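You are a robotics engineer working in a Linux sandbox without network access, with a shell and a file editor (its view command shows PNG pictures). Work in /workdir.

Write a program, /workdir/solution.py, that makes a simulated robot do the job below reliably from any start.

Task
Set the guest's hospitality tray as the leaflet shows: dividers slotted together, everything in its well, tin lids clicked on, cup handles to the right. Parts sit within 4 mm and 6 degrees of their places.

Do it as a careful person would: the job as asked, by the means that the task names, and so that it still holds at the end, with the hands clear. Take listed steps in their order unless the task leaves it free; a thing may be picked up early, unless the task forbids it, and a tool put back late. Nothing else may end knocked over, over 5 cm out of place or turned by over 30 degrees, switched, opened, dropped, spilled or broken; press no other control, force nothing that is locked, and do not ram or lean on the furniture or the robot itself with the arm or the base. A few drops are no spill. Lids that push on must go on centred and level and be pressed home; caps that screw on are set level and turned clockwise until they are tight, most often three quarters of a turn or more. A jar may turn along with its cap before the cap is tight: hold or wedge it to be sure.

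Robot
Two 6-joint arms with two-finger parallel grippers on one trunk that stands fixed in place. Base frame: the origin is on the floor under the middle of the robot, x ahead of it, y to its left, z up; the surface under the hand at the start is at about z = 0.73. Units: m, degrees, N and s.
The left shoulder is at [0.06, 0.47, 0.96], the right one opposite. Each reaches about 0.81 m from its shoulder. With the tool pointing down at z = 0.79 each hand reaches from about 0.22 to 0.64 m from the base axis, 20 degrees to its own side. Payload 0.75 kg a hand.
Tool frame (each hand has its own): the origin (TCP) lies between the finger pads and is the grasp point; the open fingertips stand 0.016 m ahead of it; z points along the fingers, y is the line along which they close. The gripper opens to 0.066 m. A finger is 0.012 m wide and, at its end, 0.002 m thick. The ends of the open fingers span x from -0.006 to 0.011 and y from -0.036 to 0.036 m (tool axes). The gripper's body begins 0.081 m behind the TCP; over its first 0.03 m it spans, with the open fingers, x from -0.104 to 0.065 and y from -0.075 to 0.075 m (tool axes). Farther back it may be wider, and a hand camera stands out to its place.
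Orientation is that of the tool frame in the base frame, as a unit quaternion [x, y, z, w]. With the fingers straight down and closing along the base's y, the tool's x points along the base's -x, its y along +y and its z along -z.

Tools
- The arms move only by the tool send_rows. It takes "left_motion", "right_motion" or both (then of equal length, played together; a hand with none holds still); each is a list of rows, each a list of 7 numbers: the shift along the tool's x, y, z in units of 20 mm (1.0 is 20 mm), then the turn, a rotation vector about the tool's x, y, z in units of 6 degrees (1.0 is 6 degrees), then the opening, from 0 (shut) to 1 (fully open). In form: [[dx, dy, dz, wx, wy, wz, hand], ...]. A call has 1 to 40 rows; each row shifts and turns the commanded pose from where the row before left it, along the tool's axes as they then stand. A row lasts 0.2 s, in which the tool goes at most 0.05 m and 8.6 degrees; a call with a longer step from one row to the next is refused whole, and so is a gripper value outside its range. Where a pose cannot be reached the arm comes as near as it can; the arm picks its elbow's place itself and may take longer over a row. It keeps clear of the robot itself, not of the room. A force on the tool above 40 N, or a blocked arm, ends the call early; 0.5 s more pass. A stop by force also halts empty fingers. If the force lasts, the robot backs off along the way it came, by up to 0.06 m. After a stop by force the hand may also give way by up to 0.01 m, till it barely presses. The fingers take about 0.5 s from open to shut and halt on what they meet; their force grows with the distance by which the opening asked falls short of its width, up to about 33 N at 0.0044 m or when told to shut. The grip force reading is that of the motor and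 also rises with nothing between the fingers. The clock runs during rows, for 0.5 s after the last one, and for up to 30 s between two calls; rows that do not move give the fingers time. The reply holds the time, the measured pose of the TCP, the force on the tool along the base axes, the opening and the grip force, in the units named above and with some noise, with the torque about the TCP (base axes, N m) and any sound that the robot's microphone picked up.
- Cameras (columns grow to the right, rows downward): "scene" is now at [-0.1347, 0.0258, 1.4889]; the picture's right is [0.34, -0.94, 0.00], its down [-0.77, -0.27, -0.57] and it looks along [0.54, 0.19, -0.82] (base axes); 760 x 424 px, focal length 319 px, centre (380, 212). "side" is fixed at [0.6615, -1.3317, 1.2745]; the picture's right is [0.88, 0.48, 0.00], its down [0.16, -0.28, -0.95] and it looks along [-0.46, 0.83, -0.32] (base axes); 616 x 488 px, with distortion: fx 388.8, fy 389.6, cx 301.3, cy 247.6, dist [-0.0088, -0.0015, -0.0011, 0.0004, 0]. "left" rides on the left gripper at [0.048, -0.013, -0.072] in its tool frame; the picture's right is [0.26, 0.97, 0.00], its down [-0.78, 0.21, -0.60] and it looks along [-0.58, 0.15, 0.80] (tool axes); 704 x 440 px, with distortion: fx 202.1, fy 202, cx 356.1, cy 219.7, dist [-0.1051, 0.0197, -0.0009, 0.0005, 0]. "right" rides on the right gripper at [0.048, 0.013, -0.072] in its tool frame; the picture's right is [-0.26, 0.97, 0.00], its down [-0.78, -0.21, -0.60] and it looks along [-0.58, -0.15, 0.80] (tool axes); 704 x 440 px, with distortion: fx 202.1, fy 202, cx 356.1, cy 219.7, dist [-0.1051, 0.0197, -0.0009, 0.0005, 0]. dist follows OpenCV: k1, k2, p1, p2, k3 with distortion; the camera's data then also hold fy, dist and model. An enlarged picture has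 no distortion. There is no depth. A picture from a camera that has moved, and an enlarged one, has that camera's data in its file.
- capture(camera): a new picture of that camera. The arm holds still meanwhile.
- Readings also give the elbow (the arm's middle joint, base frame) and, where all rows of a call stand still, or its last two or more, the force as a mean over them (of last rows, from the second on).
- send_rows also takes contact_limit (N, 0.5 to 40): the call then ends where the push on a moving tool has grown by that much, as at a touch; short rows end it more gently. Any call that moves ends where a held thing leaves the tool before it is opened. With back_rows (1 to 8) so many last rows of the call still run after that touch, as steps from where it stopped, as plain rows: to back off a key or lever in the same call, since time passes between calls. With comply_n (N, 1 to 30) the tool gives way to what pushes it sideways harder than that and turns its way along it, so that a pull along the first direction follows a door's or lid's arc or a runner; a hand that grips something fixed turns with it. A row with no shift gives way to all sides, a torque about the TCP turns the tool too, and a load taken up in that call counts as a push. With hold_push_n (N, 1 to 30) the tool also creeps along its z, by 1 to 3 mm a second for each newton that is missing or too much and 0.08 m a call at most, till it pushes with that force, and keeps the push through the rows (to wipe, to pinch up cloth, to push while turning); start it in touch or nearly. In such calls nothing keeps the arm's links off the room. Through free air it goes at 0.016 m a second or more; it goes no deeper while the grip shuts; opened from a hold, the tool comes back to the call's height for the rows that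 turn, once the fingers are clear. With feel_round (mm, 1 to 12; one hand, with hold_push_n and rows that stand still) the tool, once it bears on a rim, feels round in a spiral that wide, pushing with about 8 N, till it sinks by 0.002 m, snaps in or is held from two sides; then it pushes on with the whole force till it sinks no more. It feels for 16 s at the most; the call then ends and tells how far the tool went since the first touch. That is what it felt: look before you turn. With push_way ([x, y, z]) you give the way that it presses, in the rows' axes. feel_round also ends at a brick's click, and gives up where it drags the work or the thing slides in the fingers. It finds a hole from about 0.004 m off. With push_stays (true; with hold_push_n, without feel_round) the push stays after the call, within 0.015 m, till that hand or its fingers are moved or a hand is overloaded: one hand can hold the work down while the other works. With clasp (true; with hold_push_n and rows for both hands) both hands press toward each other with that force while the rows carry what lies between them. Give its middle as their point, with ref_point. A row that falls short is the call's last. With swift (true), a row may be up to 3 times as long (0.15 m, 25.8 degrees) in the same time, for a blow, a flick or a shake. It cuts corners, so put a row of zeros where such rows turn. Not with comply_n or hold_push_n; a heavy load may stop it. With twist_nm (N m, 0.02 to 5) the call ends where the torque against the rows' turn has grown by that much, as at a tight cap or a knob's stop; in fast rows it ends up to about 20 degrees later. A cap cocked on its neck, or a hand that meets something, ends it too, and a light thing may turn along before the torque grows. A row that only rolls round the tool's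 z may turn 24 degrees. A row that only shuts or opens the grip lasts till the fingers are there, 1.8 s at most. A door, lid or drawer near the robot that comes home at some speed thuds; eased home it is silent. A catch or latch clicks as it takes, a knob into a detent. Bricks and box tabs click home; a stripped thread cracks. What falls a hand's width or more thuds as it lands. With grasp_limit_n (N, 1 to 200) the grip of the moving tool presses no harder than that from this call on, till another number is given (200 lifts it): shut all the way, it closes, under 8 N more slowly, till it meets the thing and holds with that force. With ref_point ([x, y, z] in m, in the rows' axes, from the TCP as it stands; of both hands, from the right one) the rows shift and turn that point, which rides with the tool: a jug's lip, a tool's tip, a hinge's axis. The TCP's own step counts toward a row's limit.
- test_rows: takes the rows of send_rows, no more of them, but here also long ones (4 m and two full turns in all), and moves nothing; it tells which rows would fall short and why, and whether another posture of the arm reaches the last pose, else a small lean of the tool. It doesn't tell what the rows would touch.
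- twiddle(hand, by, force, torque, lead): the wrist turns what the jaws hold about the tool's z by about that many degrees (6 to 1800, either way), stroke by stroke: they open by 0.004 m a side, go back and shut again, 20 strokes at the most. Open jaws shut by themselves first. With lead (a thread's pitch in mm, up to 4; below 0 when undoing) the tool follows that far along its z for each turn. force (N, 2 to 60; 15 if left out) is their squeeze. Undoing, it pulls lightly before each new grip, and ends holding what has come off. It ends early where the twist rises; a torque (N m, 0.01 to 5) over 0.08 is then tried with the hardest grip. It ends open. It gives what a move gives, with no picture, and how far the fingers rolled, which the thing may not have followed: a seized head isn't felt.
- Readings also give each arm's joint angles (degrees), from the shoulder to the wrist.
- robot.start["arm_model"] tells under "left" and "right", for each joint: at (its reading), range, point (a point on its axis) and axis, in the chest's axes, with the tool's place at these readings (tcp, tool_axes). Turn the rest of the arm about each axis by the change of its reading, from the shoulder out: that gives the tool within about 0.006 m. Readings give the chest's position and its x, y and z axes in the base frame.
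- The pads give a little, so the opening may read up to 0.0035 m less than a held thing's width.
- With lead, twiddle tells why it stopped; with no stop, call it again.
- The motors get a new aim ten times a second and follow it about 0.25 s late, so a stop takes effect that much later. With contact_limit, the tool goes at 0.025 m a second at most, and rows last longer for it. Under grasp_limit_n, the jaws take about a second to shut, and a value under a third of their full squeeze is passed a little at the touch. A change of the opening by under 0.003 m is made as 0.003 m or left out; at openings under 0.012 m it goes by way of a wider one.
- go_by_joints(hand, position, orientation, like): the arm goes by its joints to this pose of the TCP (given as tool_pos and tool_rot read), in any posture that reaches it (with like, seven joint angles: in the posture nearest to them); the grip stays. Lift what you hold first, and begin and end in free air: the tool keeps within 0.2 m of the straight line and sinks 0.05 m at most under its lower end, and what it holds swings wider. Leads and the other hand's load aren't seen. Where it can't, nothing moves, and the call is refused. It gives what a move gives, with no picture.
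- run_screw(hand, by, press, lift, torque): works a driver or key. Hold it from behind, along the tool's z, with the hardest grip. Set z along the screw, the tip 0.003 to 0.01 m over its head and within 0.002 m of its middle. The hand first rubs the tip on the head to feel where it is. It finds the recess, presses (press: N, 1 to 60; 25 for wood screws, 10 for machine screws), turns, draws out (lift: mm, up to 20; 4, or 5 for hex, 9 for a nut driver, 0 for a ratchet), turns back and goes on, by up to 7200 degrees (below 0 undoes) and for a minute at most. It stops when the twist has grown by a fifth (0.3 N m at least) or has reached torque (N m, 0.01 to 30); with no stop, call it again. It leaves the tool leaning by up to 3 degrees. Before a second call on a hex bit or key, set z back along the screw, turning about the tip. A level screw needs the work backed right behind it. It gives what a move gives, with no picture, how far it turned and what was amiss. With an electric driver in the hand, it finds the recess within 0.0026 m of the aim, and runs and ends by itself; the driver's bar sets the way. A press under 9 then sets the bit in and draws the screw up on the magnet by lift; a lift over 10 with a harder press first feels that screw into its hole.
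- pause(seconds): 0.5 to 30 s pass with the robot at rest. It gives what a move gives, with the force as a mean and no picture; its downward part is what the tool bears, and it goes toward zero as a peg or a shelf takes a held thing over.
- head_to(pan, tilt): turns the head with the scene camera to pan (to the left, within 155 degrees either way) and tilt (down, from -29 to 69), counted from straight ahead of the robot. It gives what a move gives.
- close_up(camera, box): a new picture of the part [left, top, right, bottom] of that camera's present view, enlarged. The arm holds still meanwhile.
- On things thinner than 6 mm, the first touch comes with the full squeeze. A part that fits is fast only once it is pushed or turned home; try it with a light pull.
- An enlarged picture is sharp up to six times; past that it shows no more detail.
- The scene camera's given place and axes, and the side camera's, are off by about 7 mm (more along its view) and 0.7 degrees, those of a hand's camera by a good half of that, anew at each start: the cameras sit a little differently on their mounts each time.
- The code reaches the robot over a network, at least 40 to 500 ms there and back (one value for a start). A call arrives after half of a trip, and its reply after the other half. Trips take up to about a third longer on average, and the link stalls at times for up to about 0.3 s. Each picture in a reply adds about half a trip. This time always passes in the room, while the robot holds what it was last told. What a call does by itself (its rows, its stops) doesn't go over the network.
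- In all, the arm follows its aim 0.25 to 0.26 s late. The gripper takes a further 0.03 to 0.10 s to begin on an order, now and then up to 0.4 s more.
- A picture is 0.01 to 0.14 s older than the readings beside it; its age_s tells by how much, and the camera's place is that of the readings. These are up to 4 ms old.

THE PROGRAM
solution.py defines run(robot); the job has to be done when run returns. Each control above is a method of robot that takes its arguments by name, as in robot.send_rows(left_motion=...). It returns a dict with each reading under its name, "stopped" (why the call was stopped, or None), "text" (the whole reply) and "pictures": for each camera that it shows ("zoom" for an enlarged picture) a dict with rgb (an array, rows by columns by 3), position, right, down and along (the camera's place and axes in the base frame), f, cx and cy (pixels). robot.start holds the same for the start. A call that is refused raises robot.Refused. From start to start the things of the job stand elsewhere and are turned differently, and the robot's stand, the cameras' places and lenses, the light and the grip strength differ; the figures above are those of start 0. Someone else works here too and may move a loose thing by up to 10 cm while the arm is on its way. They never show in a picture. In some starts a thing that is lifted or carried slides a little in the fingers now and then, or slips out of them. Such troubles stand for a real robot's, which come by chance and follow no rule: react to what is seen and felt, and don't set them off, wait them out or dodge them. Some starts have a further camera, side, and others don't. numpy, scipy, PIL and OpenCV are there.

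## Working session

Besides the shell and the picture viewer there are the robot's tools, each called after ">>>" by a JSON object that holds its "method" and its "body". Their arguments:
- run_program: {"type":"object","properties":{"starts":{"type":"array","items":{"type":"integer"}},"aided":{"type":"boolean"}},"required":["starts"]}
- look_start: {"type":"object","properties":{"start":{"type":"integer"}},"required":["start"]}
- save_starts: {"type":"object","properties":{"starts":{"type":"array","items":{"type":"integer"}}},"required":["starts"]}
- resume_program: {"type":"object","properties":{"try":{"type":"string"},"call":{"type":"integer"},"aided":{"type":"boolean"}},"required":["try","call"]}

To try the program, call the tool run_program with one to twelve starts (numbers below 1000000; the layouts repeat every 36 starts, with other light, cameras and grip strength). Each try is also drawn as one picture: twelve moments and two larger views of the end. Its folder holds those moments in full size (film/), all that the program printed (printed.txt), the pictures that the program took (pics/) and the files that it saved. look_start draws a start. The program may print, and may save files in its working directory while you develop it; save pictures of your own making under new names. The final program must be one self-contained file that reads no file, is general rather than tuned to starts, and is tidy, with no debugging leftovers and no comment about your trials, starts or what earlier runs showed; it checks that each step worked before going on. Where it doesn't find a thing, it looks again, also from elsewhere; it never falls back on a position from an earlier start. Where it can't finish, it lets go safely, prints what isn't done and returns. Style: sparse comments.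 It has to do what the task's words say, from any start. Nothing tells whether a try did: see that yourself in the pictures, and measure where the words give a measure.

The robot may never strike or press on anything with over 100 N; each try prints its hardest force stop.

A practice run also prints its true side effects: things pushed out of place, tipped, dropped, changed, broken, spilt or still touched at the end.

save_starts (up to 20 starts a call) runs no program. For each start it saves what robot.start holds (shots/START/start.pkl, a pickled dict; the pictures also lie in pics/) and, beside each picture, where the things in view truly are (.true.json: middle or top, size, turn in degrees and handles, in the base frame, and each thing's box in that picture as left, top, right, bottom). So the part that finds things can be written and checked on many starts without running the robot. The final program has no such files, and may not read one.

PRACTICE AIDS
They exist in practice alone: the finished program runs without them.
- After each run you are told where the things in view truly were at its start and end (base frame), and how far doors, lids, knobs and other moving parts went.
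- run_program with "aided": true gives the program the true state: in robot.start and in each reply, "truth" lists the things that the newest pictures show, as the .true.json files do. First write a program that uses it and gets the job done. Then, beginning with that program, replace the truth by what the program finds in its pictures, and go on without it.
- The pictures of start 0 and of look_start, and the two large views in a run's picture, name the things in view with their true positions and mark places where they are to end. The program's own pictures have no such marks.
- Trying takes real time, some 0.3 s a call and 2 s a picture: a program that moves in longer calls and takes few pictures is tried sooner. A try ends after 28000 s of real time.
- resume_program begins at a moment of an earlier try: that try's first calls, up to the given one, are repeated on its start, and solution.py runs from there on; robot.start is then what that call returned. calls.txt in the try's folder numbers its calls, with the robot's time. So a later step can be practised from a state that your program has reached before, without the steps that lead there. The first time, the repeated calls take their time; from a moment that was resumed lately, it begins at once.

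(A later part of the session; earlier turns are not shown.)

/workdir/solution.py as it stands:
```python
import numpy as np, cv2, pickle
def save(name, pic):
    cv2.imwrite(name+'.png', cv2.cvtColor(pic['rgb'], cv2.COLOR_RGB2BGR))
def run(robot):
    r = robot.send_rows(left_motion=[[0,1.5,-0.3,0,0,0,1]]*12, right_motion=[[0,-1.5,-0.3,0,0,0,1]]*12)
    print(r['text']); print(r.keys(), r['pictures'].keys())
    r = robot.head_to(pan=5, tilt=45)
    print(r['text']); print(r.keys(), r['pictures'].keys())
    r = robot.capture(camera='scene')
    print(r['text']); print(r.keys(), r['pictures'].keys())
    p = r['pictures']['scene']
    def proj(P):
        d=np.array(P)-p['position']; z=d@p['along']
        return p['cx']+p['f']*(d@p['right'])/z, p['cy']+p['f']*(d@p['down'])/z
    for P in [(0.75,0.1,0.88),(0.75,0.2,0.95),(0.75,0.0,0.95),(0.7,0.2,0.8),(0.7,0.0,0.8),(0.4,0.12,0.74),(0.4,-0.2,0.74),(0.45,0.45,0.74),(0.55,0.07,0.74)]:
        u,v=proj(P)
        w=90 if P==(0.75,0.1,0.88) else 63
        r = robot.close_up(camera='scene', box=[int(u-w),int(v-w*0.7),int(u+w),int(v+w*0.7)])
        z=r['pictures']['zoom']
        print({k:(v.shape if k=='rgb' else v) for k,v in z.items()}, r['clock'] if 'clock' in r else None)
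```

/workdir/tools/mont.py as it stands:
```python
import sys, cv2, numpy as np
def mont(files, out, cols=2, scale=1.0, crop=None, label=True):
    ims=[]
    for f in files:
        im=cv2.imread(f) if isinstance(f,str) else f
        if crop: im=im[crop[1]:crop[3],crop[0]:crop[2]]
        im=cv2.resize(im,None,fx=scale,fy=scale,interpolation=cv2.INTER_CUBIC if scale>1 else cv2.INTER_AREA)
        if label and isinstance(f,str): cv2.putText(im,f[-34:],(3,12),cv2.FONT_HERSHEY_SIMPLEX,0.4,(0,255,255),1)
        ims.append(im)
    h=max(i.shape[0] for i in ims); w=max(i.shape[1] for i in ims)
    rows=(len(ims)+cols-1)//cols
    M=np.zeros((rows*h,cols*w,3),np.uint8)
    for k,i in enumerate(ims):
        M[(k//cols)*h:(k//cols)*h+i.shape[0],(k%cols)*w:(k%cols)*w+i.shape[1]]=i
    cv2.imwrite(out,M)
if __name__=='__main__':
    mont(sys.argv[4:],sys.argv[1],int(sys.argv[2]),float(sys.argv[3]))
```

View /workdir/view/c.png

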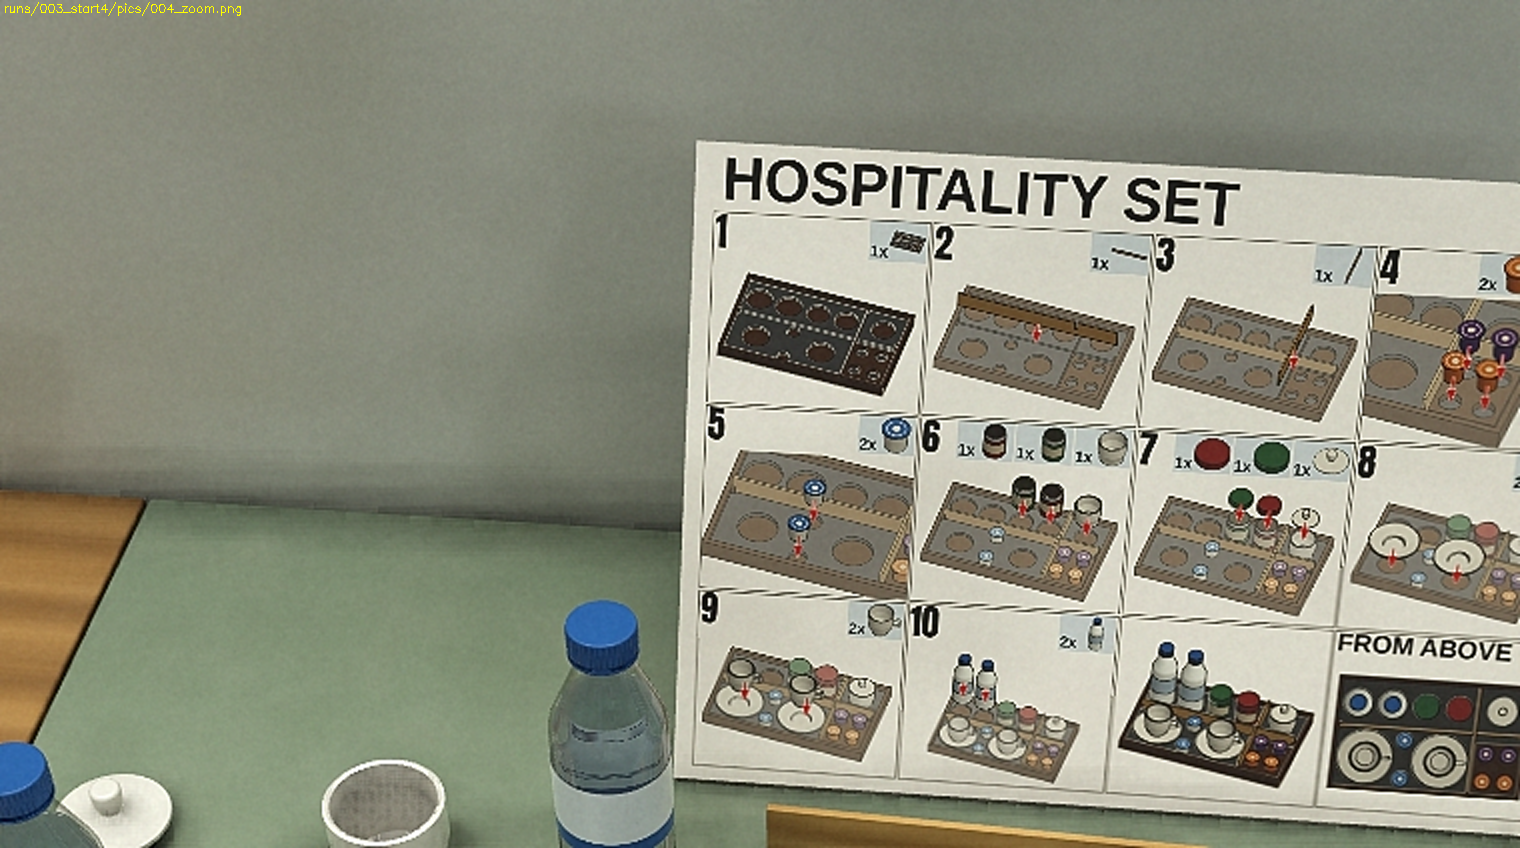

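View /workdir/view/a.png

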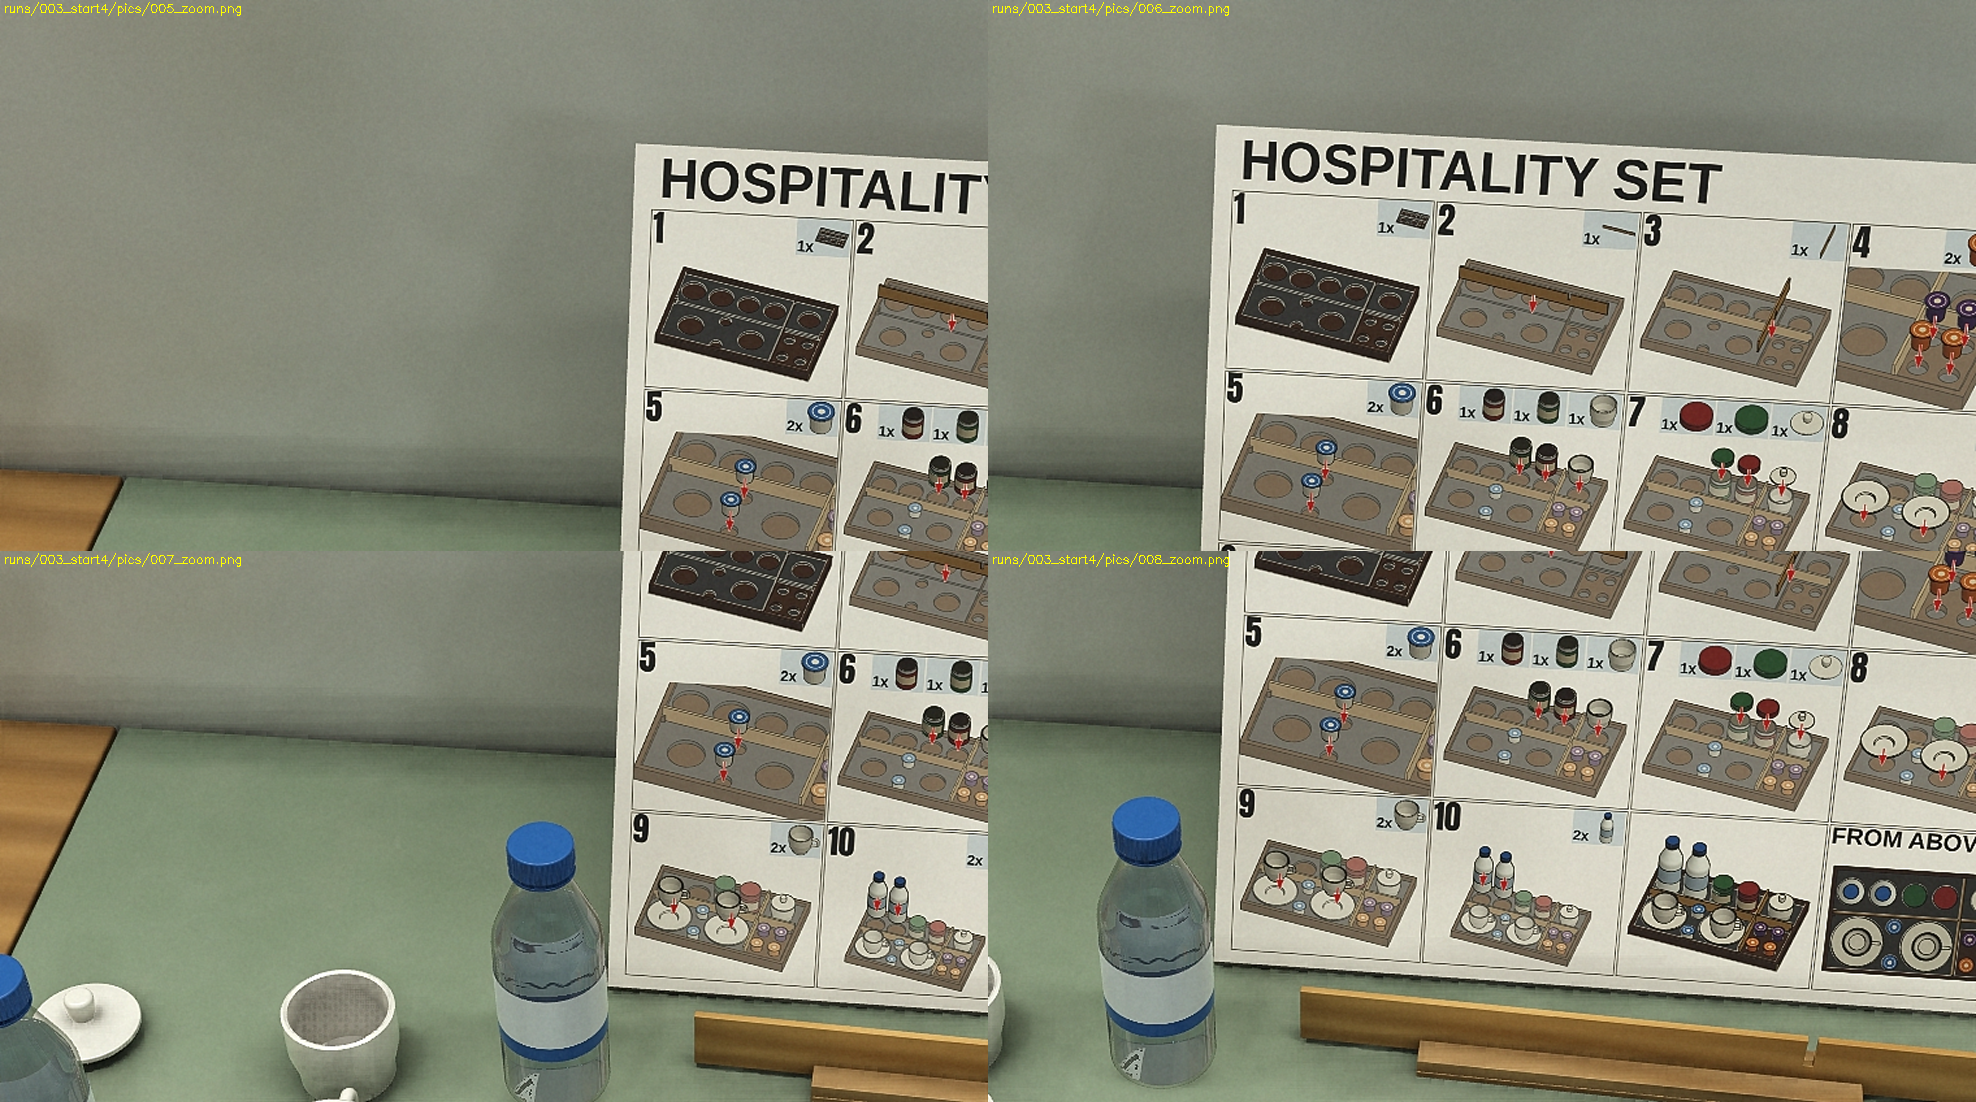

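View /workdir/view/b.png

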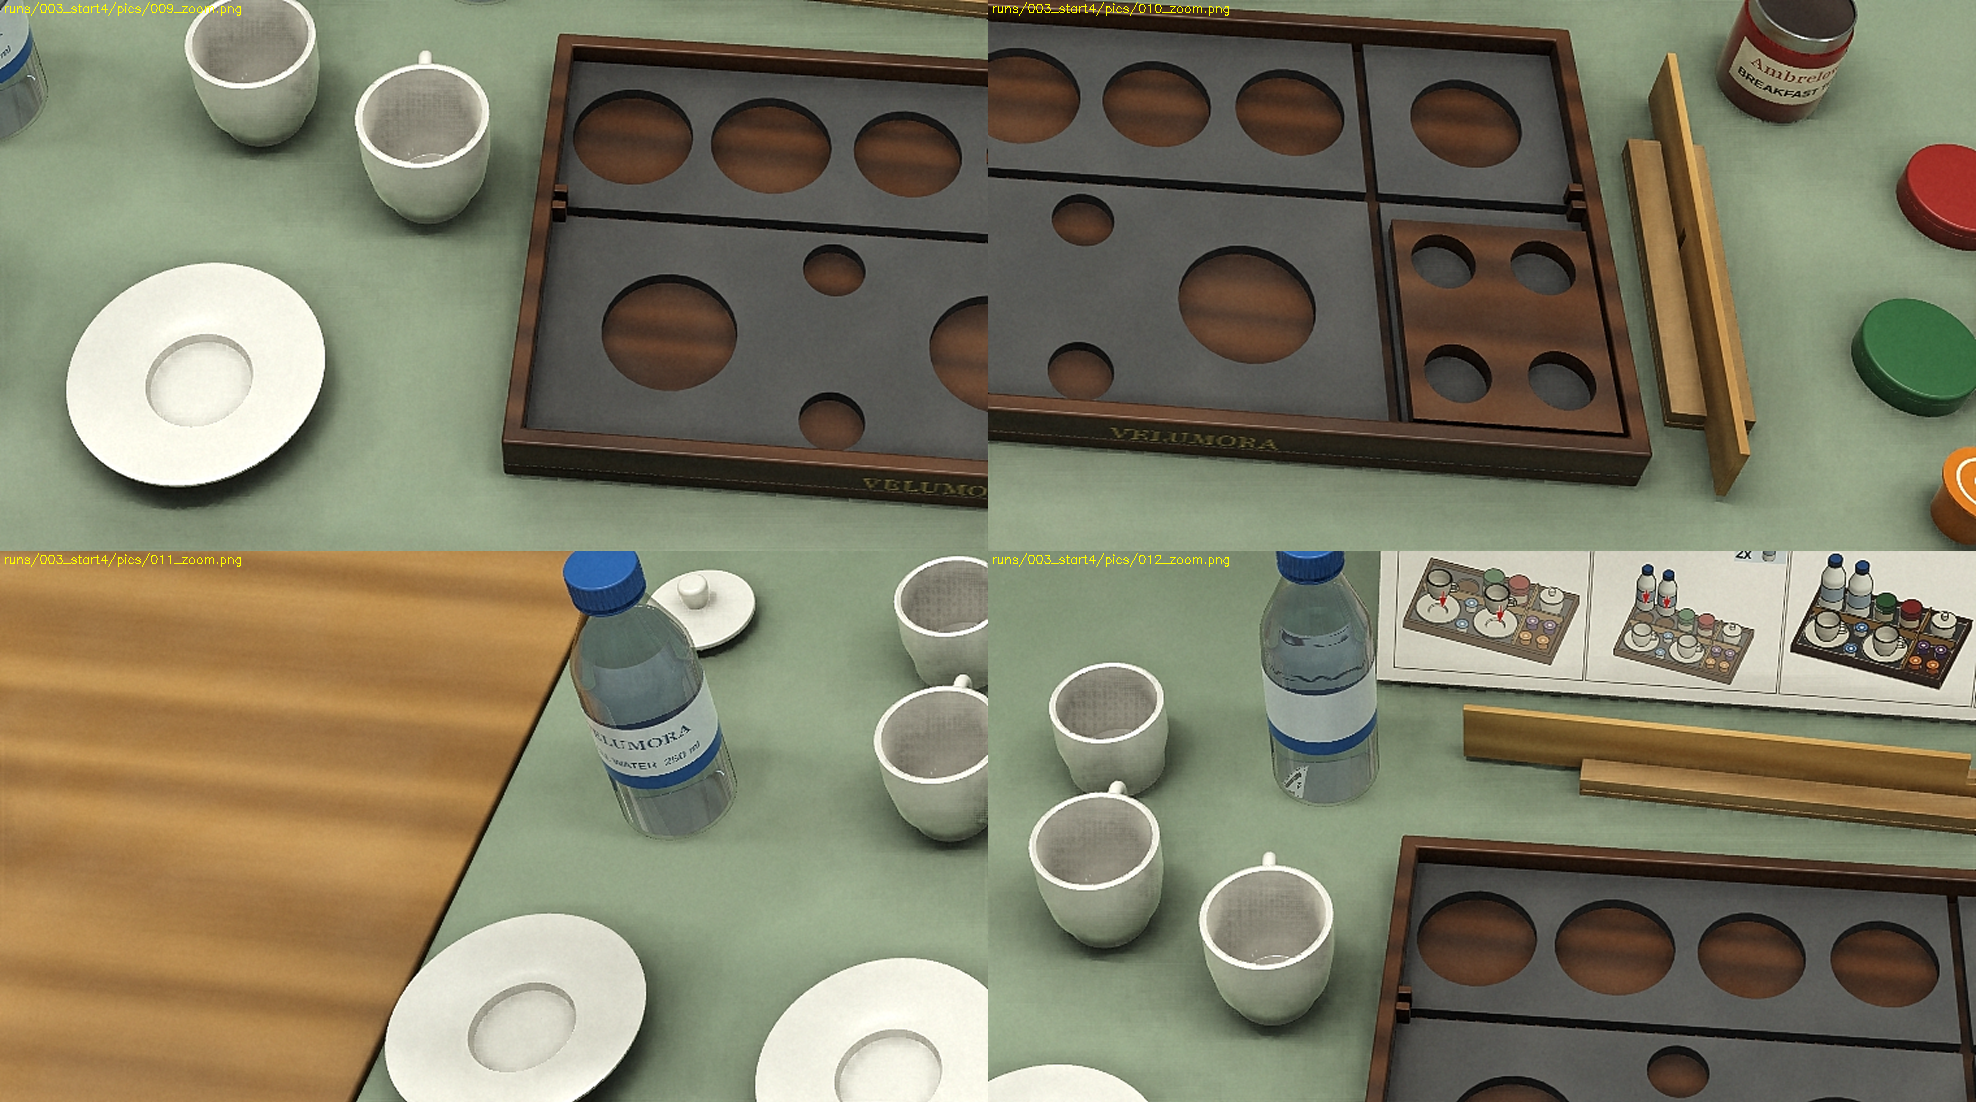

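```bash
cd /workdir; mkdir -p exp
cat > exp/base.py <<'EOF'
import numpy as np, cv2, pickle
from scipy.spatial.transform import Rotation as Rot
np.set_printoptions(precision=4, suppress=True, linewidth=200)
LOG=[]
def pose(p,R):
    T=np.eye(4); T[:3,:3]=R; T[:3,3]=p; return T
def down(yaw=0,tilt=0,az=0):
    R=Rot.from_euler('z',yaw,degrees=True).as_matrix()@np.diag([-1.,1,-1])
    a=np.radians(az)
    return Rot.from_rotvec(np.radians(tilt)*np.array([np.sin(a),-np.cos(a),0])).as_matrix()@R
class Bot:
    def __init__(s,robot):
        s.robot=robot; s.r=robot.start; s.n=0
        s.cmd={h:s.read(h) for h in('left','right')}; s.grip={'left':1.,'right':1.}
        LOG.append(('start',{k:v for k,v in robot.start.items() if k!='pictures'}))
    def call(s,name,tag=None,**kw):
        r=getattr(s.robot,name)(**kw); s.n+=1
        if 'left_tool_pos' in r: s.r=r
        LOG.append((name,dict(n=s.n,tag=tag,kw=kw,cmd={h:c.copy() for h,c in s.cmd.items()},state={k:v for k,v in s.r.items() if k not in('pictures','truth')},truth=r.get('truth'),text=r['text'],
             pics={c:{k:v for k,v in p.items() if k!='rgb'} for c,p in r['pictures'].items()})))
        return r
    def read(s,h): return pose(s.r[h+'_tool_pos'],Rot.from_quat(s.r[h+'_tool_rot']).as_matrix())
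    def rows(s,h,T,n):
        A=s.cmd[h]; w=Rot.from_matrix(A[:3,:3].T@T[:3,:3]).as_rotvec(); out=[]
        for i in range(n):
            R=A[:3,:3]@Rot.from_rotvec(w*i/n).as_matrix()
            out.append([*map(float,R.T@(T[:3,3]-A[:3,3])/n/0.02),*map(float,np.degrees(w)/n/6),s.grip[h]])
        return out
    def need(s,h,T,step,turn):
        A=s.cmd[h]
        return max(1,int(np.ceil(max(np.linalg.norm(T[:3,3]-A[:3,3])/step,np.degrees(Rot.from_matrix(A[:3,:3].T@T[:3,:3]).magnitude())/turn))))
    def move(s,goals,step=0.03,turn=8,hold=0,tag=None,**kw):
        n=max(s.need(h,T,step,turn) for h,T in goals.items())
        a={h+'_motion':s.rows(h,T,n)+[[0]*6+[s.grip[h]]]*hold for h,T in goals.items()}
        for h,T in goals.items(): s.cmd[h]=T.copy()
        return s.call('send_rows',tag=tag,**a,**kw)
    def err(s,h):
        M=s.read(h); C=s.cmd[h]
        return np.r_[(M[:3,3]-C[:3,3])*1000,np.degrees(Rot.from_matrix(M[:3,:3]@C[:3,:3].T).as_rotvec())].round(2)
    def zoom_at(s,p,P,k,tag=None):
        d=np.array(P)-p['position']; z=d@p['along']
        u,v=p['cx']+p['f']*(d@p['right'])/z, p['cy']+p['f']*(d@p['down'])/z
        return s.call('close_up',tag=tag,camera='scene',box=[int(u-380/k),int(v-212/k),int(u+380/k),int(v+212/k)])
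    def save(s): pickle.dump(LOG,open('log.pkl','wb'))
EOF
cat exp/base.py - > solution.py <<'EOF'
def run(robot):
    b=Bot(robot)
    try: go(b)
    finally: b.save()
def go(b):
    f=open('out.txt','w')
    def P(*a): print(*a,file=f,flush=True)
    b.move({'left':pose((0.25,0.68,1.05),down()),'right':pose((0.25,-0.68,1.05),down())})
    P('park',b.err('left'),b.err('right'))
    for i in range(3):
        b.move({'left':b.cmd['left'],'right':b.cmd['right']}); P('still',b.err('left'),b.err('right'))
    b.call('head_to',pan=-5,tilt=52)
    p=b.call('capture',camera='scene')['pictures']['scene']
    for Q,k in [((0.418,-0.076,0.74),4),((0.418,0.0,0.74),6),((0.418,-0.15,0.74),6),((0.5,0.3,0.74),3),((0.5,-0.42,0.74),3)]:
        r=b.zoom_at(p,Q,k); P([(t['name'],t['centre'],t['size'],t['foot_top_z']) for t in r['truth']] if isinstance(r['truth'],list) else r['truth'])
    h='right'
    T=pose((0.40,-0.12,0.90),down())
    b.move({h:T}); P('hover',b.err(h),b.r[h+'_wrist_force'])
    for i in range(2):
        b.move({h:T}); P('still',b.err(h))
    r=b.call('capture',camera=h)
    r=b.call('close_up',camera=h,box=[176,0,528,220]); P({k:v for k,v in r['pictures']['zoom'].items() if k!='rgb'})
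    T=pose((0.40,-0.12,0.82),down())
    b.move({h:T},hold=2); P('low',b.err(h),b.r[h+'_wrist_force'])
    r=b.call('capture',camera=h)
    for ax in range(3):
        for d in [1,1,1,1,1,1,-1,-1,-1,-1,-1,-1]:
            T=T.copy(); T[ax,3]+=d*0.001
            b.move({h:T},hold=1); P('ax',ax,d,b.read(h)[:3,3],b.err(h),b.r[h+'_wrist_force'],b.r[h+'_joint angles'])
    for x,y,z,yaw in [(0.36,-0.15,0.82,0),(0.45,-0.15,0.82,0),(0.42,-0.05,0.82,0),(0.40,-0.12,0.82,45),(0.40,-0.12,0.82,90),(0.40,-0.12,0.82,-45),(0.40,-0.12,0.82,-90),(0.40,-0.12,0.86,0),(0.40,-0.12,0.82,0)]:
        b.move({h:pose((x,y,z),down(yaw))},hold=2); P((x,y,z,yaw),b.err(h),b.r[h+'_wrist_force'])
        r=b.call('capture',camera=h)
EOF
```

```text
(no output)
```

>>> {"method": "run_program", "body": {"starts": [4], "aided": true}}

```text
start 4: the program ran to its end; ended at 80 s after 72 calls; force stops 0; side effects: none; picture: runs/004_start4/film.png
truly, at the start (base frame, m): hospitality tray middle [0.418, -0.076, 0.743], turned -89.0 degrees; long divider middle [0.594, -0.087, 0.751], turned -92.0 degrees; short divider middle [0.409, -0.292, 0.751], turned -1.0 degrees; strong coffee capsule middle [0.506, -0.517, 0.744], turned 43.0 degrees; strong coffee capsule middle [0.608, -0.305, 0.744], turned 171.0 degrees; mild coffee capsule middle [0.362, -0.555, 0.744], turned 20.0 degrees; mild coffee capsule middle [0.309, -0.384, 0.744], turned 93.0 degrees; milk portion middle [0.403, -0.46, 0.743], turned -5.0 degrees; milk portion middle [0.706, -0.365, 0.743], turned 58.0 degrees; green tea tin middle [0.669, -0.443, 0.76], turned -164.0 degrees; breakfast tea tin middle [0.527, -0.351, 0.76], turned -89.0 degrees; sugar bowl middle [0.579, 0.259, 0.753],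 turned 8.0 degrees; sugar bowl lid middle [0.593, 0.399, 0.744], turned -140.0 degrees; saucer middle [0.331, 0.235, 0.74], turned -90.0 degrees; coffee cup middle [0.455, 0.157, 0.758], turned 9.0 degrees; saucer middle [0.339, 0.397, 0.74], turned 29.0 degrees
truly, at the end (base frame, m): hospitality tray middle [0.418, -0.076, 0.743], turned -89.0 degrees; long divider middle [0.594, -0.087, 0.751], turned -92.0 degrees; short divider middle [0.409, -0.292, 0.751], turned -1.0 degrees; strong coffee capsule middle [0.506, -0.517, 0.744], turned 43.0 degrees; strong coffee capsule middle [0.608, -0.305, 0.744], turned 171.0 degrees; mild coffee capsule middle [0.362, -0.555, 0.744], turned 20.0 degrees; mild coffee capsule middle [0.309, -0.384, 0.744], turned 93.0 degrees; milk portion middle [0.403, -0.46, 0.743], turned -5.0 degrees; green tea tin middle [0.669, -0.443, 0.76], turned -164.0 degrees; breakfast tea tin middle [0.527, -0.351, 0.76], turned -89.0 degrees; sugar bowl middle [0.579, 0.259, 0.753], turned 8.0 degrees; sugar bowl lid middle [0.593, 0.399, 0.744], turned -140.0 degrees; saucer middle [0.331, 0.235, 0.74], turned -90.0 degrees; coffee cup middle [0.455, 0.157, 0.758], turned 9.0 degrees; saucer middle [0.339, 0.397, 0.74], turned 29.0 degrees; coffee cup middle [0.492, 0.241, 0.758], turned 0.0 degrees
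```

```bash
cd /workdir; d=$(ls -d runs/* | tail -1); ls $d $d/pics | tr '\n' ' '; cat $d/out.txt | cut -c1-1500
```

```text
runs/004_start4: calls.txt film film.png log.pkl out.txt pics printed.txt solution.py  runs/004_start4/pics: 000_left.json 000_left.png 000_right.json 000_right.png 000_scene.json 000_scene.png 000_side.json 000_side.png 007_scene.json 007_scene.png 008_zoom.json 008_zoom.png 009_zoom.json 009_zoom.png 010_zoom.json 010_zoom.png 011_zoom.json 011_zoom.png 012_zoom.json 012_zoom.png 017_right.json 017_right.png 018_zoom.json 018_zoom.png 020_right.json 020_right.png 066_right.json 066_right.png 068_right.json 068_right.png 071_right.json 071_right.png 073_right.json 073_right.png 075_right.json 075_right.png 078_right.json 078_right.png 081_right.json 081_right.png 083_right.json 083_right.png 086_right.json 086_right.png park [ 0.3  -0.6  -7.3  -1.49  0.    0.  ] [-2.8   3.8  -2.8   1.38  0.   -0.23]
still [ 0.5   0.7  -7.1  -1.49  0.    0.  ] [-3.    2.9  -2.7   1.38  0.   -0.23]
still [ 0.7   0.9  -7.   -1.49  0.    0.  ] [-2.8   2.7  -2.5   1.26 -0.11 -0.23]
still [ 0.8   1.   -6.8  -1.38 -0.11  0.  ] [-2.7   2.5  -2.3   1.26 -0.11 -0.23]
[('hospitality tray', [0.418, -0.076, 0.743], [0.36, 0.22, 0.026], [0.73, 0.756]), ('long divider', [0.594, -0.087, 0.751], [0.342, 0.004, 0.034], [0.734, 0.768]), ('short divider', [0.409, -0.292, 0.751], [0.202, 0.004, 0.034], [0.734, 0.768]), ('strong coffee capsule', [0.506, -0.517, 0.744], [0.032, 0.032, 0.029], [0.73, 0.759]), ('strong coffee capsule', [0.608, -0.305, 0.744], [0.032, 0.032, 0.029], [0.73, 0.759]), ('mild coffee capsule', [0.362, -0.555, 0.744], [0.032, 0.032, 0.029], [0.73, 0.759]), ('mild coffee capsule', [0.309, -0.384, 0.744], [0.032, 0.032, 0.029], [0.73, 0.759]), ('milk portion', [0.403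, -0.46, 0.743], [0.032, 0.032, 0.027], [0.73, 0.757]), ('milk portion', [0.706, -0.365, 0.743], [0.032, 0.032, 0.027], [0.73, 0.757]), ('green tea tin', [0.669, -0.443, 0.76], [0.048, 0.048, 0.06], [0.73, 0.79]), ('breakfast tea tin', [0.527, -0.351, 0.76], [0.048, 0.048, 0.06], [0.73, 0.79]), ('sugar bowl', [0.579, 0.259, 0.753], [0.056, 0.055, 0.046], [0.73, 0.776]), ('sugar bowl lid', [0.593, 0.399, 0.744], [0.056, 0.056, 0.028], [0.73, 0.758]), ('saucer', [0.331, 0.235, 0.74], [0.107, 0.107, 0.02], [0.73, 0.75]), ('coffee cup', [0.455, 0.157, 0.758], [0.079, 0.058, 0.056], [0.73, 0.786]), ('saucer', [0.339, 0.397, 0.74], [0.107, 0.107, 0.02], [0.73, 0.75])]
[('hospitality tray', [0.418, -0.076, 0.743], [0.36, 0.22, 0.026], [0.73, 0.756]), ('long divider', [0.594, -0.087, 0.751], [0.342, 0.004, 0.034], [0.734, 0.768]), ('short divider', [0.409, -0.292, 0.751], [0.202, 0.004, 0.034], [0.734, 0.768]), ('strong coffee capsule', [0.506, -0.517, 0.744], [0.032, 0.032, 0.029], [0.73, 0.759]), ('strong coffee capsule', [0.608, -0.305, 0.744], [0.032, 0.032, 0.029], [0.73, 0.759]), ('mild coffee capsule', [0.362, -0.555, 0.744], [0.032, 0.032, 0.029], [0.73, 0.759]), ('mild coffee capsule', [0.309, -0.384, 0.744], [0.032, 0.032, 0.029], [0.73, 0.759]), ('milk portion', [0.403, -0.46, 0.743], [0.032, 0.032, 0.027], [0.73, 0.757]), ('milk portion', [0.706, -0.365, 0.743], [0.032, 0.032, 0.027], [0.73, 0.757]), ('green tea tin', [0.669, -0.443, 0.76], [0.048, 0.048, 0.06], [0.73, 0.79]), ('breakfast tea tin', [0.527, -0.351, 0.76], [0.048, 0.048, 0.06], [0.73, 0.79]), ('sugar bowl', [0.579, 0.259, 0.753], [0.056, 0.055, 0.046], [0.73, 0.776]), ('sugar bowl lid', [0.593, 0.399, 0.744], [0.056, 0.056, 0.028], [0.73, 0.758]), ('saucer', [0.331, 0.235, 0.74], [0.107, 0.107, 0.02],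 [0.73, 0.75]), ('coffee cup', [0.455, 0.157, 0.758], [0.079, 0.058, 0.056], [0.73, 0.786]), ('saucer', [0.339, 0.397, 0.74], [0.107, 0.107, 0.02], [0.73, 0.75])]
[('hospitality tray', [0.418, -0.076, 0.743], [0.36, 0.22, 0.026], [0.73, 0.756]), ('long divider', [0.594, -0.087, 0.751], [0.342, 0.004, 0.034], [0.734, 0.768]), ('short divider', [0.409, -0.292, 0.751], [0.202, 0.004, 0.034], [0.734, 0.768]), ('strong coffee capsule', [0.506, -0.517, 0.744], [0.032, 0.032, 0.029], [0.73, 0.759]), ('strong coffee capsule', [0.608, -0.305, 0.744], [0.032, 0.032, 0.029], [0.73, 0.759]), ('mild coffee capsule', [0.362, -0.555, 0.744], [0.032, 0.032, 0.029], [0.73, 0.759]), ('mild coffee capsule', [0.309, -0.384, 0.744], [0.032, 0.032, 0.029], [0.73, 0.759]), ('milk portion', [0.403, -0.46, 0.743], [0.032, 0.032, 0.027], [0.73, 0.757]), ('milk portion', [0.706, -0.365, 0.743], [0.032, 0.032, 0.027], [0.73, 0.757]), ('green tea tin', [0.669, -0.443, 0.76], [0.048, 0.048, 0.06], [0.73, 0.79]), ('breakfast tea tin', [0.527, -0.351, 0.76], [0.048, 0.048, 0.06], [0.73, 0.79]), ('sugar bowl', [0.579, 0.259, 0.753], [0.056, 0.055, 0.046], [0.73, 0.776]), ('sugar bowl lid', [0.593, 0.399, 0.744], [0.056, 0.056, 0.028], [0.73, 0.758]), ('saucer', [0.331, 0.235, 0.74], [0.107, 0.107, 0.02], [0.73, 0.75]), ('coffee cup', [0.455, 0.157, 0.758], [0.079, 0.058, 0.056], [0.73, 0.786]), ('saucer', [0.339, 0.397, 0.74], [0.107, 0.107, 0.02], [0.73, 0.75])]
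[('hospitality tray', [0.418, -0.076, 0.743], [0.36, 0.22, 0.026], [0.73, 0.756]), ('long divider', [0.594, -0.087, 0.751], [0.342, 0.004, 0.034], [0.734, 0.768]), ('short divider', [0.409, -0.292, 0.751], [0.202, 0.004, 0.034], [0.734, 0.768]), ('strong coffee capsule', [0.506, -0.517, 0.744], [0.032, 0.032, 0.029], [0.73, 0.759]), ('strong coffee capsule', [0.608, -0.305, 0.744], [0.032, 0.032, 0.029], [0.73, 0.759]), ('mild coffee capsule', [0.362, -0.555, 0.744], [0.032, 0.032, 0.029], [0.73, 0.759]), ('mild coffee capsule', [0.309, -0.384, 0.744], [0.032, 0.032, 0.029], [0.73, 0.759]), ('milk portion', [0.403, -0.46, 0.743], [0.032, 0.032, 0.027], [0.73, 0.757]), ('milk portion', [0.706, -0.365, 0.743], [0.032, 0.032, 0.027], [0.73, 0.757]), ('green tea tin', [0.669, -0.443, 0.76], [0.048, 0.048, 0.06], [0.73, 0.79]), ('breakfast tea tin', [0.527, -0.351, 0.76], [0.048, 0.048, 0.06], [0.73, 0.79]), ('sugar bowl', [0.579, 0.259, 0.753], [0.056, 0.055, 0.046], [0.73, 0.776]), ('sugar bowl lid', [0.593, 0.399, 0.744], [0.056, 0.056, 0.028], [0.73, 0.758]), ('saucer', [0.331, 0.235, 0.74], [0.107, 0.107, 0.02], [0.73, 0.75]), ('coffee cup', [0.455, 0.157, 0.758], [0.079, 0.058, 0.056], [0.73, 0.786]), ('saucer', [0.339, 0.397, 0.74], [0.107, 0.107, 0.02], [0.73, 0.75])]
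[('hospitality tray', [0.418, -0.076, 0.743], [0.36, 0.22, 0.026], [0.73, 0.756]), ('long divider', [0.594, -0.087, 0.751], [0.342, 0.004, 0.034], [0.734, 0.768]), ('short divider', [0.409, -0.292, 0.751], [0.202, 0.004, 0.034], [0.734, 0.768]), ('strong coffee capsule', [0.506, -0.517, 0.744], [0.032, 0.032, 0.029], [0.73, 0.759]), ('strong coffee capsule', [0.608, -0.305, 0.744], [0.032, 0.032, 0.029], [0.73, 0.759]), ('mild coffee capsule', [0.362, -0.555, 0.744], [0.032, 0.032, 0.029], [0.73, 0.759]), ('mild coffee capsule', [0.309, -0.384, 0.744], [0.032, 0.032, 0.029], [0.73, 0.759]), ('milk portion', [0.403, -0.46, 0.743], [0.032, 0.032, 0.027], [0.73, 0.757]), ('milk portion', [0.706, -0.365, 0.743], [0.032, 0.032, 0.027], [0.73, 0.757]), ('green tea tin', [0.669, -0.443, 0.76], [0.048, 0.048, 0.06], [0.73, 0.79]), ('breakfast tea tin', [0.527, -0.351, 0.76], [0.048, 0.048, 0.06], [0.73, 0.79]), ('sugar bowl', [0.579, 0.259, 0.753], [0.056, 0.055, 0.046], [0.73, 0.776]), ('sugar bowl lid', [0.593, 0.399, 0.744], [0.056, 0.056, 0.028], [0.73, 0.758]), ('saucer', [0.331, 0.235, 0.74], [0.107, 0.107, 0.02], [0.73, 0.75]), ('coffee cup', [0.455, 0.157, 0.758], [0.079, 0.058, 0.056], [0.73, 0.786]), ('saucer', [0.339, 0.397, 0.74], [0.107, 0.107, 0.02], [0.73, 0.75])]
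hover [-2.   -2.6   1.4   0.23 -0.11  0.  ] [-7.6, -8.1, -2.0]
still [-1.6  -1.4   1.6   0.23 -0.11  0.  ]
still [-1.5  -1.2   1.7   0.23 -0.11  0.  ]
{'position': array([ 0.3491, -0.1085,  0.9743]), 'right': array([0.2578, 0.9662, 0.0045]), 'down': array([ 0.7737, -0.2094,  0.598 ]), 'along': array([ 0.5787, -0.1507, -0.8016]), 'f': 348.5, 'cx': 361.0, 'cy': 439.8, 'age_s': 0.099}
low [ 2.4   3.4   7.9   0.57 -0.46  0.  ] [2.3, 2.0, 3.2]
ax 0 1 [ 0.4019 -0.117   0.8255] [ 0.9   3.    5.5   0.46 -0.34  0.  ] [-1.1, -1.4, 2.1] [45.9, 36.2, 0.0, 81.9, 0.1, 61.4, 45.8]
ax 0 1 [ 0.4019 -0.1171  0.8253] [-0.1   2.9   5.3   0.46 -0.34  0.  ] [-0.3, -0.7, 2.0] [45.9, 36.2, 0.0, 81.9, 0.1, 61.4, 45.8]
ax 0 1 [ 0.4019 -0.1172  0.8251] [-1.1   2.8   5.1   0.46 -0.34  0.  ] [-0.9, -1.1, 2.8] [45.9, 36.3, 0.0, 81.9, 0.1, 61.4, 45.8]
ax 0 1 [ 0.4025 -0.1174  0.8246] [-1.5   2.6   4.6   0.34 -0.23  0.  ] [-3.6, -3.1, 1.9] [45.8, 36.4, 0.0, 81.9, 0.1, 61.4, 45.7]
ax 0 1 [ 0.4027 -0.1184  0.8223] [-2.3   1.6   2.3   0.11 -0.11  0.  ] [-7.2, -6.8, 1.1] [45.7, 36.6, 0.0, 81.9, 0.1, 61.4, 45.6]
ax 0 1 [ 0.404  -0.1195  0.8222] [-2.    0.5   2.2   0.11 -0.11  0.  ] [-7.9, -7.7, 0.7] [45.5, 36.7, 0.0, 81.8, 0.1, 61.4, 45.4]
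ax 0 -1 [ 0.4042 -0.1194  0.8222] [-0.8   0.6   2.2   0.11 -0.11  0.  ] [-3.8, -2.8, 1.7] [45.5, 36.7, 0.0, 81.8, 0.1, 61.4, 45.4]
ax 0 -1 [ 0.4043 -0.1193  0.8222] [ 0.3   0.7   2.2   0.23 -0.11  0.  ] [-4.0, -3.8, 1.4] [45.5, 36.7, 0.0, 81.8, 0.1, 61.4, 45.4]
ax 0 -1 [ 0.404  -0.119   0.8221] [ 1.    1.    2.1   0.23 -0.11  0.  ] [-1.3, -1.7, 1.8] [45.6, 36.7, 0.0, 81.8, 0.1, 61.4, 45.5]
ax 0 -1 [ 0.4035 -0.1185  0.822 ] [ 1.5   1.5   2.    0.23 -0.11  0.  ] [3.7, 3.3, 2.3] [45.6, 36.7, 0.0, 81.8, 0.1, 61.3, 45.6]
ax 0 -1 [ 0.4024 -0.1196  0.8209] [1.4 0.4 0.9 0.  0.  0. ] [5.0, 4.3, -0.3] [45.6, 36.7, 0.0, 82.0, 0.1, 61.3, 45.6]
ax 0 -1 [ 0.4015 -0.1195  0.8197] [ 1.5  0.5 -0.3  0.   0.   0. ] [4.6, 4.3, 1.0] [45.7, 36.7, 0.0, 82.3, 0.1, 61.1, 45.7]
ax 1 1 [ 0.401  -0.1192  0.8196] [ 1.   -0.2  -0.4   0.    0.11  0.  ] [2.1, 0.6, 0.3] [45.8, 36.7, 0.0, 82.3, 0.1, 61.1, 45.7]
ax 1 1 [ 0.4001 -0.1184  0.8196] [ 0.1  -0.4  -0.4   0.    0.11  0.  ] [-1.0, -1.6, 0.9] [45.9, 36.7, 0.0, 82.3, 0.1, 61.1, 45.9]
ax 1 1 [ 0.3999 -0.118   0.8197] [-0.1 -1.  -0.3  0.   0.   0. ] [-4.4, -5.5, -0.3] [46.0, 36.7, 0.0, 82.3, 0.1, 61.1, 46.0]
ax 1 1 [ 0.3992 -0.1173  0.8198] [-0.8  -1.3  -0.2  -0.11  0.11  0.  ] [-6.4, -6.6, -1.0] [46.1, 36.7, 0.0, 82.2, 0.1, 61.2, 46.1]
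ax 1 1 [ 0.3985 -0.1165  0.8202] [-1.5  -1.5   0.2   0.    0.11  0.  ] [-5.6, -6.9, 1.5] [46.2, 36.8, 0.0, 82.1, 0.1, 61.2, 46.2]
ax 1 1 [ 0.3993 -0.1155  0.8209] [-0.7  -1.5   0.9   0.11  0.    0.  ] [-6.8, -7.8, 0.5] [46.2, 36.8, 0.0, 81.9, 0.1, 61.3, 46.2]
ax 1 -1 [ 0.3995 -0.1153  0.8211] [-0.5  -0.3   1.1   0.11 -0.11  0.  ] [-5.1, -5.7, 1.3] [46.3, 36.8, 0.0, 81.9, 0.0, 61.3, 46.2]
ax 1 -1 [ 0.3995 -0.1152  0.8211] [-0.5   0.8   1.1   0.11 -0.11  0.  ] [-3.4, -1.5, 0.7] [46.3, 36.8, 0.0, 81.8, 0.0, 61.3, 46.2]
ax 1 -1 [ 0.3996 -0.1152  0.821 ] [-0.4   1.8   1.    0.11 -0.11  0.  ] [0.5, 1.0, 1.2] [46.3, 36.8, 0.0, 81.8, 0.0, 61.3, 46.2]
ax 1 -1 [ 0.3997 -0.1157  0.821 ] [-0.3   2.3   1.    0.11 -0.11  0.  ] [0.0, 1.2, 1.5] [46.2, 36.8, 0.0, 81.9, 0.0, 61.3, 46.1]
ax 1 -1 [ 0.3996 -0.1159  0.8208] [-0.4  3.1  0.8  0.   0.   0. ] [3.2, 4.0, 1.2] [46.2, 36.8, 0.0, 81.9, 0.0, 61.3, 46.1]
ax 1 -1 [ 0.3993 -0.1174  0.8197] [-0.7   2.6  -0.3  -0.11  0.11  0.  ] [3.9, 6.0, 0.9] [46.1, 36.8, 0.0, 82.1, 0.0, 61.2, 46.1]
ax 2 1 [ 0.3988 -0.118   0.8193] [-1.2   2.   -1.7  -0.23  0.23  0.  ] [4.2, 6.7, -0.5] [46.1, 36.8, 0.0, 82.3, 0.0, 61.2, 46.1]
ax 2 1 [ 0.3987 -0.1182  0.8192] [-1.3   1.8  -2.8  -0.23  0.23  0.  ] [4.7, 4.5, -1.3] [46.1, 36.8, 0.0, 82.3, 0.0, 61.2, 46.1]
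ax 2 1 [ 0.3986 -0.1184  0.8191] [-1.4   1.6  -3.9  -0.23  0.23  0.  ] [2.5, 1.7, -1.0] [46.1, 36.8, 0.0, 82.3, 0.0, 61.2, 46.1]
ax 2 1 [ 0.3985 -0.1185  0.8189] [-1.5   1.5  -5.1  -0.34  0.34  0.  ] [0.8, 1.9, -0.6] [46.1, 36.8, 0.0, 82.3, 0.0, 61.4, 46.1]
ax 2 1 [ 0.3984 -0.1187  0.819 ] [-1.6   1.3  -6.   -0.34  0.34 -0.11] [3.2, 3.1, -2.5] [46.1, 36.8, 0.0, 82.3, 0.0, 61.4, 46.1]
ax 2 1 [ 0.3982 -0.119   0.8191] [-1.8   1.   -6.9  -0.34  0.34 -0.11] [1.9, 2.9, -2.3] [46.1, 36.7, 0.0, 82.4, 0.0, 61.5, 46.1]
ax 2 -1 [ 0.3983 -0.119   0.8192] [-1.7   1.   -5.8  -0.34  0.34 -0.11] [1.3, 2.5, -2.4] [46.0, 36.7, 0.0, 82.4, 0.0, 61.5, 46.1]
ax 2 -1 [ 0.3983 -0.119   0.8193] [-1.7   1.   -4.7  -0.34  0.34 -0.11] [0.7, 0.9, -2.2] [46.0, 36.7, 0.0, 82.4, 0.0, 61.5, 46.1]
ax 2 -1 [ 0.3984 -0.119   0.8194] [-1.6   1.   -3.6  -0.34  0.34 -0.11] [0.7, 0.6, -1.0] [46.0, 36.7, 0.0, 82.3, 0.0, 61.5, 46.0]
ax 2 -1 [ 0.3989 -0.1185  0.8194] [-1.1   1.5  -2.6  -0.23  0.23 -0.11] [2.9, 3.8, 0.8] [46.0, 36.7, 0.0, 82.4, 0.0, 61.3, 46.0]
ax 2 -1 [ 0.3989 -0.1186  0.8193] [-1.1   1.4  -1.7  -0.23  0.23 -0.11] [2.5, 3.7, 0.2] [46.0, 36.7, 0.0, 82.4, 0.0, 61.3, 46.0]
ax 2 -1 [ 0.3989 -0.1187  0.8192] [-1.1   1.3  -0.8  -0.34  0.23 -0.11] [0.4, 1.2, 0.1] [46.0, 36.7, 0.0, 82.4, 0.0, 61.3, 46.0]
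(0.36, -0.15, 0.82, 0) [  1.8   -2.4  -12.2   -0.92   0.92   0.  ] [8.0, 7.5, -2.3]
(0.45, -0.15, 0.82, 0) [ 0.2   1.2   1.3   0.11 -0.23  0.  ] [-9.7, -7.5, 0.5]
(0.42, -0.05, 0.82, 0) [ 2.6   0.1   1.1   0.11 -0.11  0.  ] [-9.1, -13.1, 0.6]
(0.4, -0.12, 0.82, 45) [ -2.6    1.9  -12.7   -1.27   0.96   0.18] [5.1, 6.7, -4.0]
(0.4, -0.12, 0.82, 90) [ -2.5    0.3  -12.4   -1.22   1.05   0.  ] [6.7, 5.6, -3.3]
(0.4, -0.12, 0.82, -45) [ -2.2   -1.   -12.5   -1.05   1.06   0.44] [3.9, 4.0, -3.0]
(0.4, -0.12, 0.82, -90) [ -2.    -1.3  -12.7   -1.05   0.89   0.08] [5.6, 4.7, -3.3]
(0.4, -0.12, 0.86, 0) [ -3.7   -2.8  -16.9   -1.37   1.37  -0.34] [-0.1, -0.5, -4.1]
(0.4, -0.12, 0.82, 0) [ 1.9   3.3   8.    0.57 -0.57 -0.23] [2.0, 2.6, 2.8]
```

```bash
cd /workdir; d=runs/004_start4/pics; python3 tools/mont.py view/a.png 2 1 $d/007_scene.png $d/017_right.png $d/018_zoom.png $d/020_right.png $d/075_right.png $d/081_right.png
```

```text
(no output)
```

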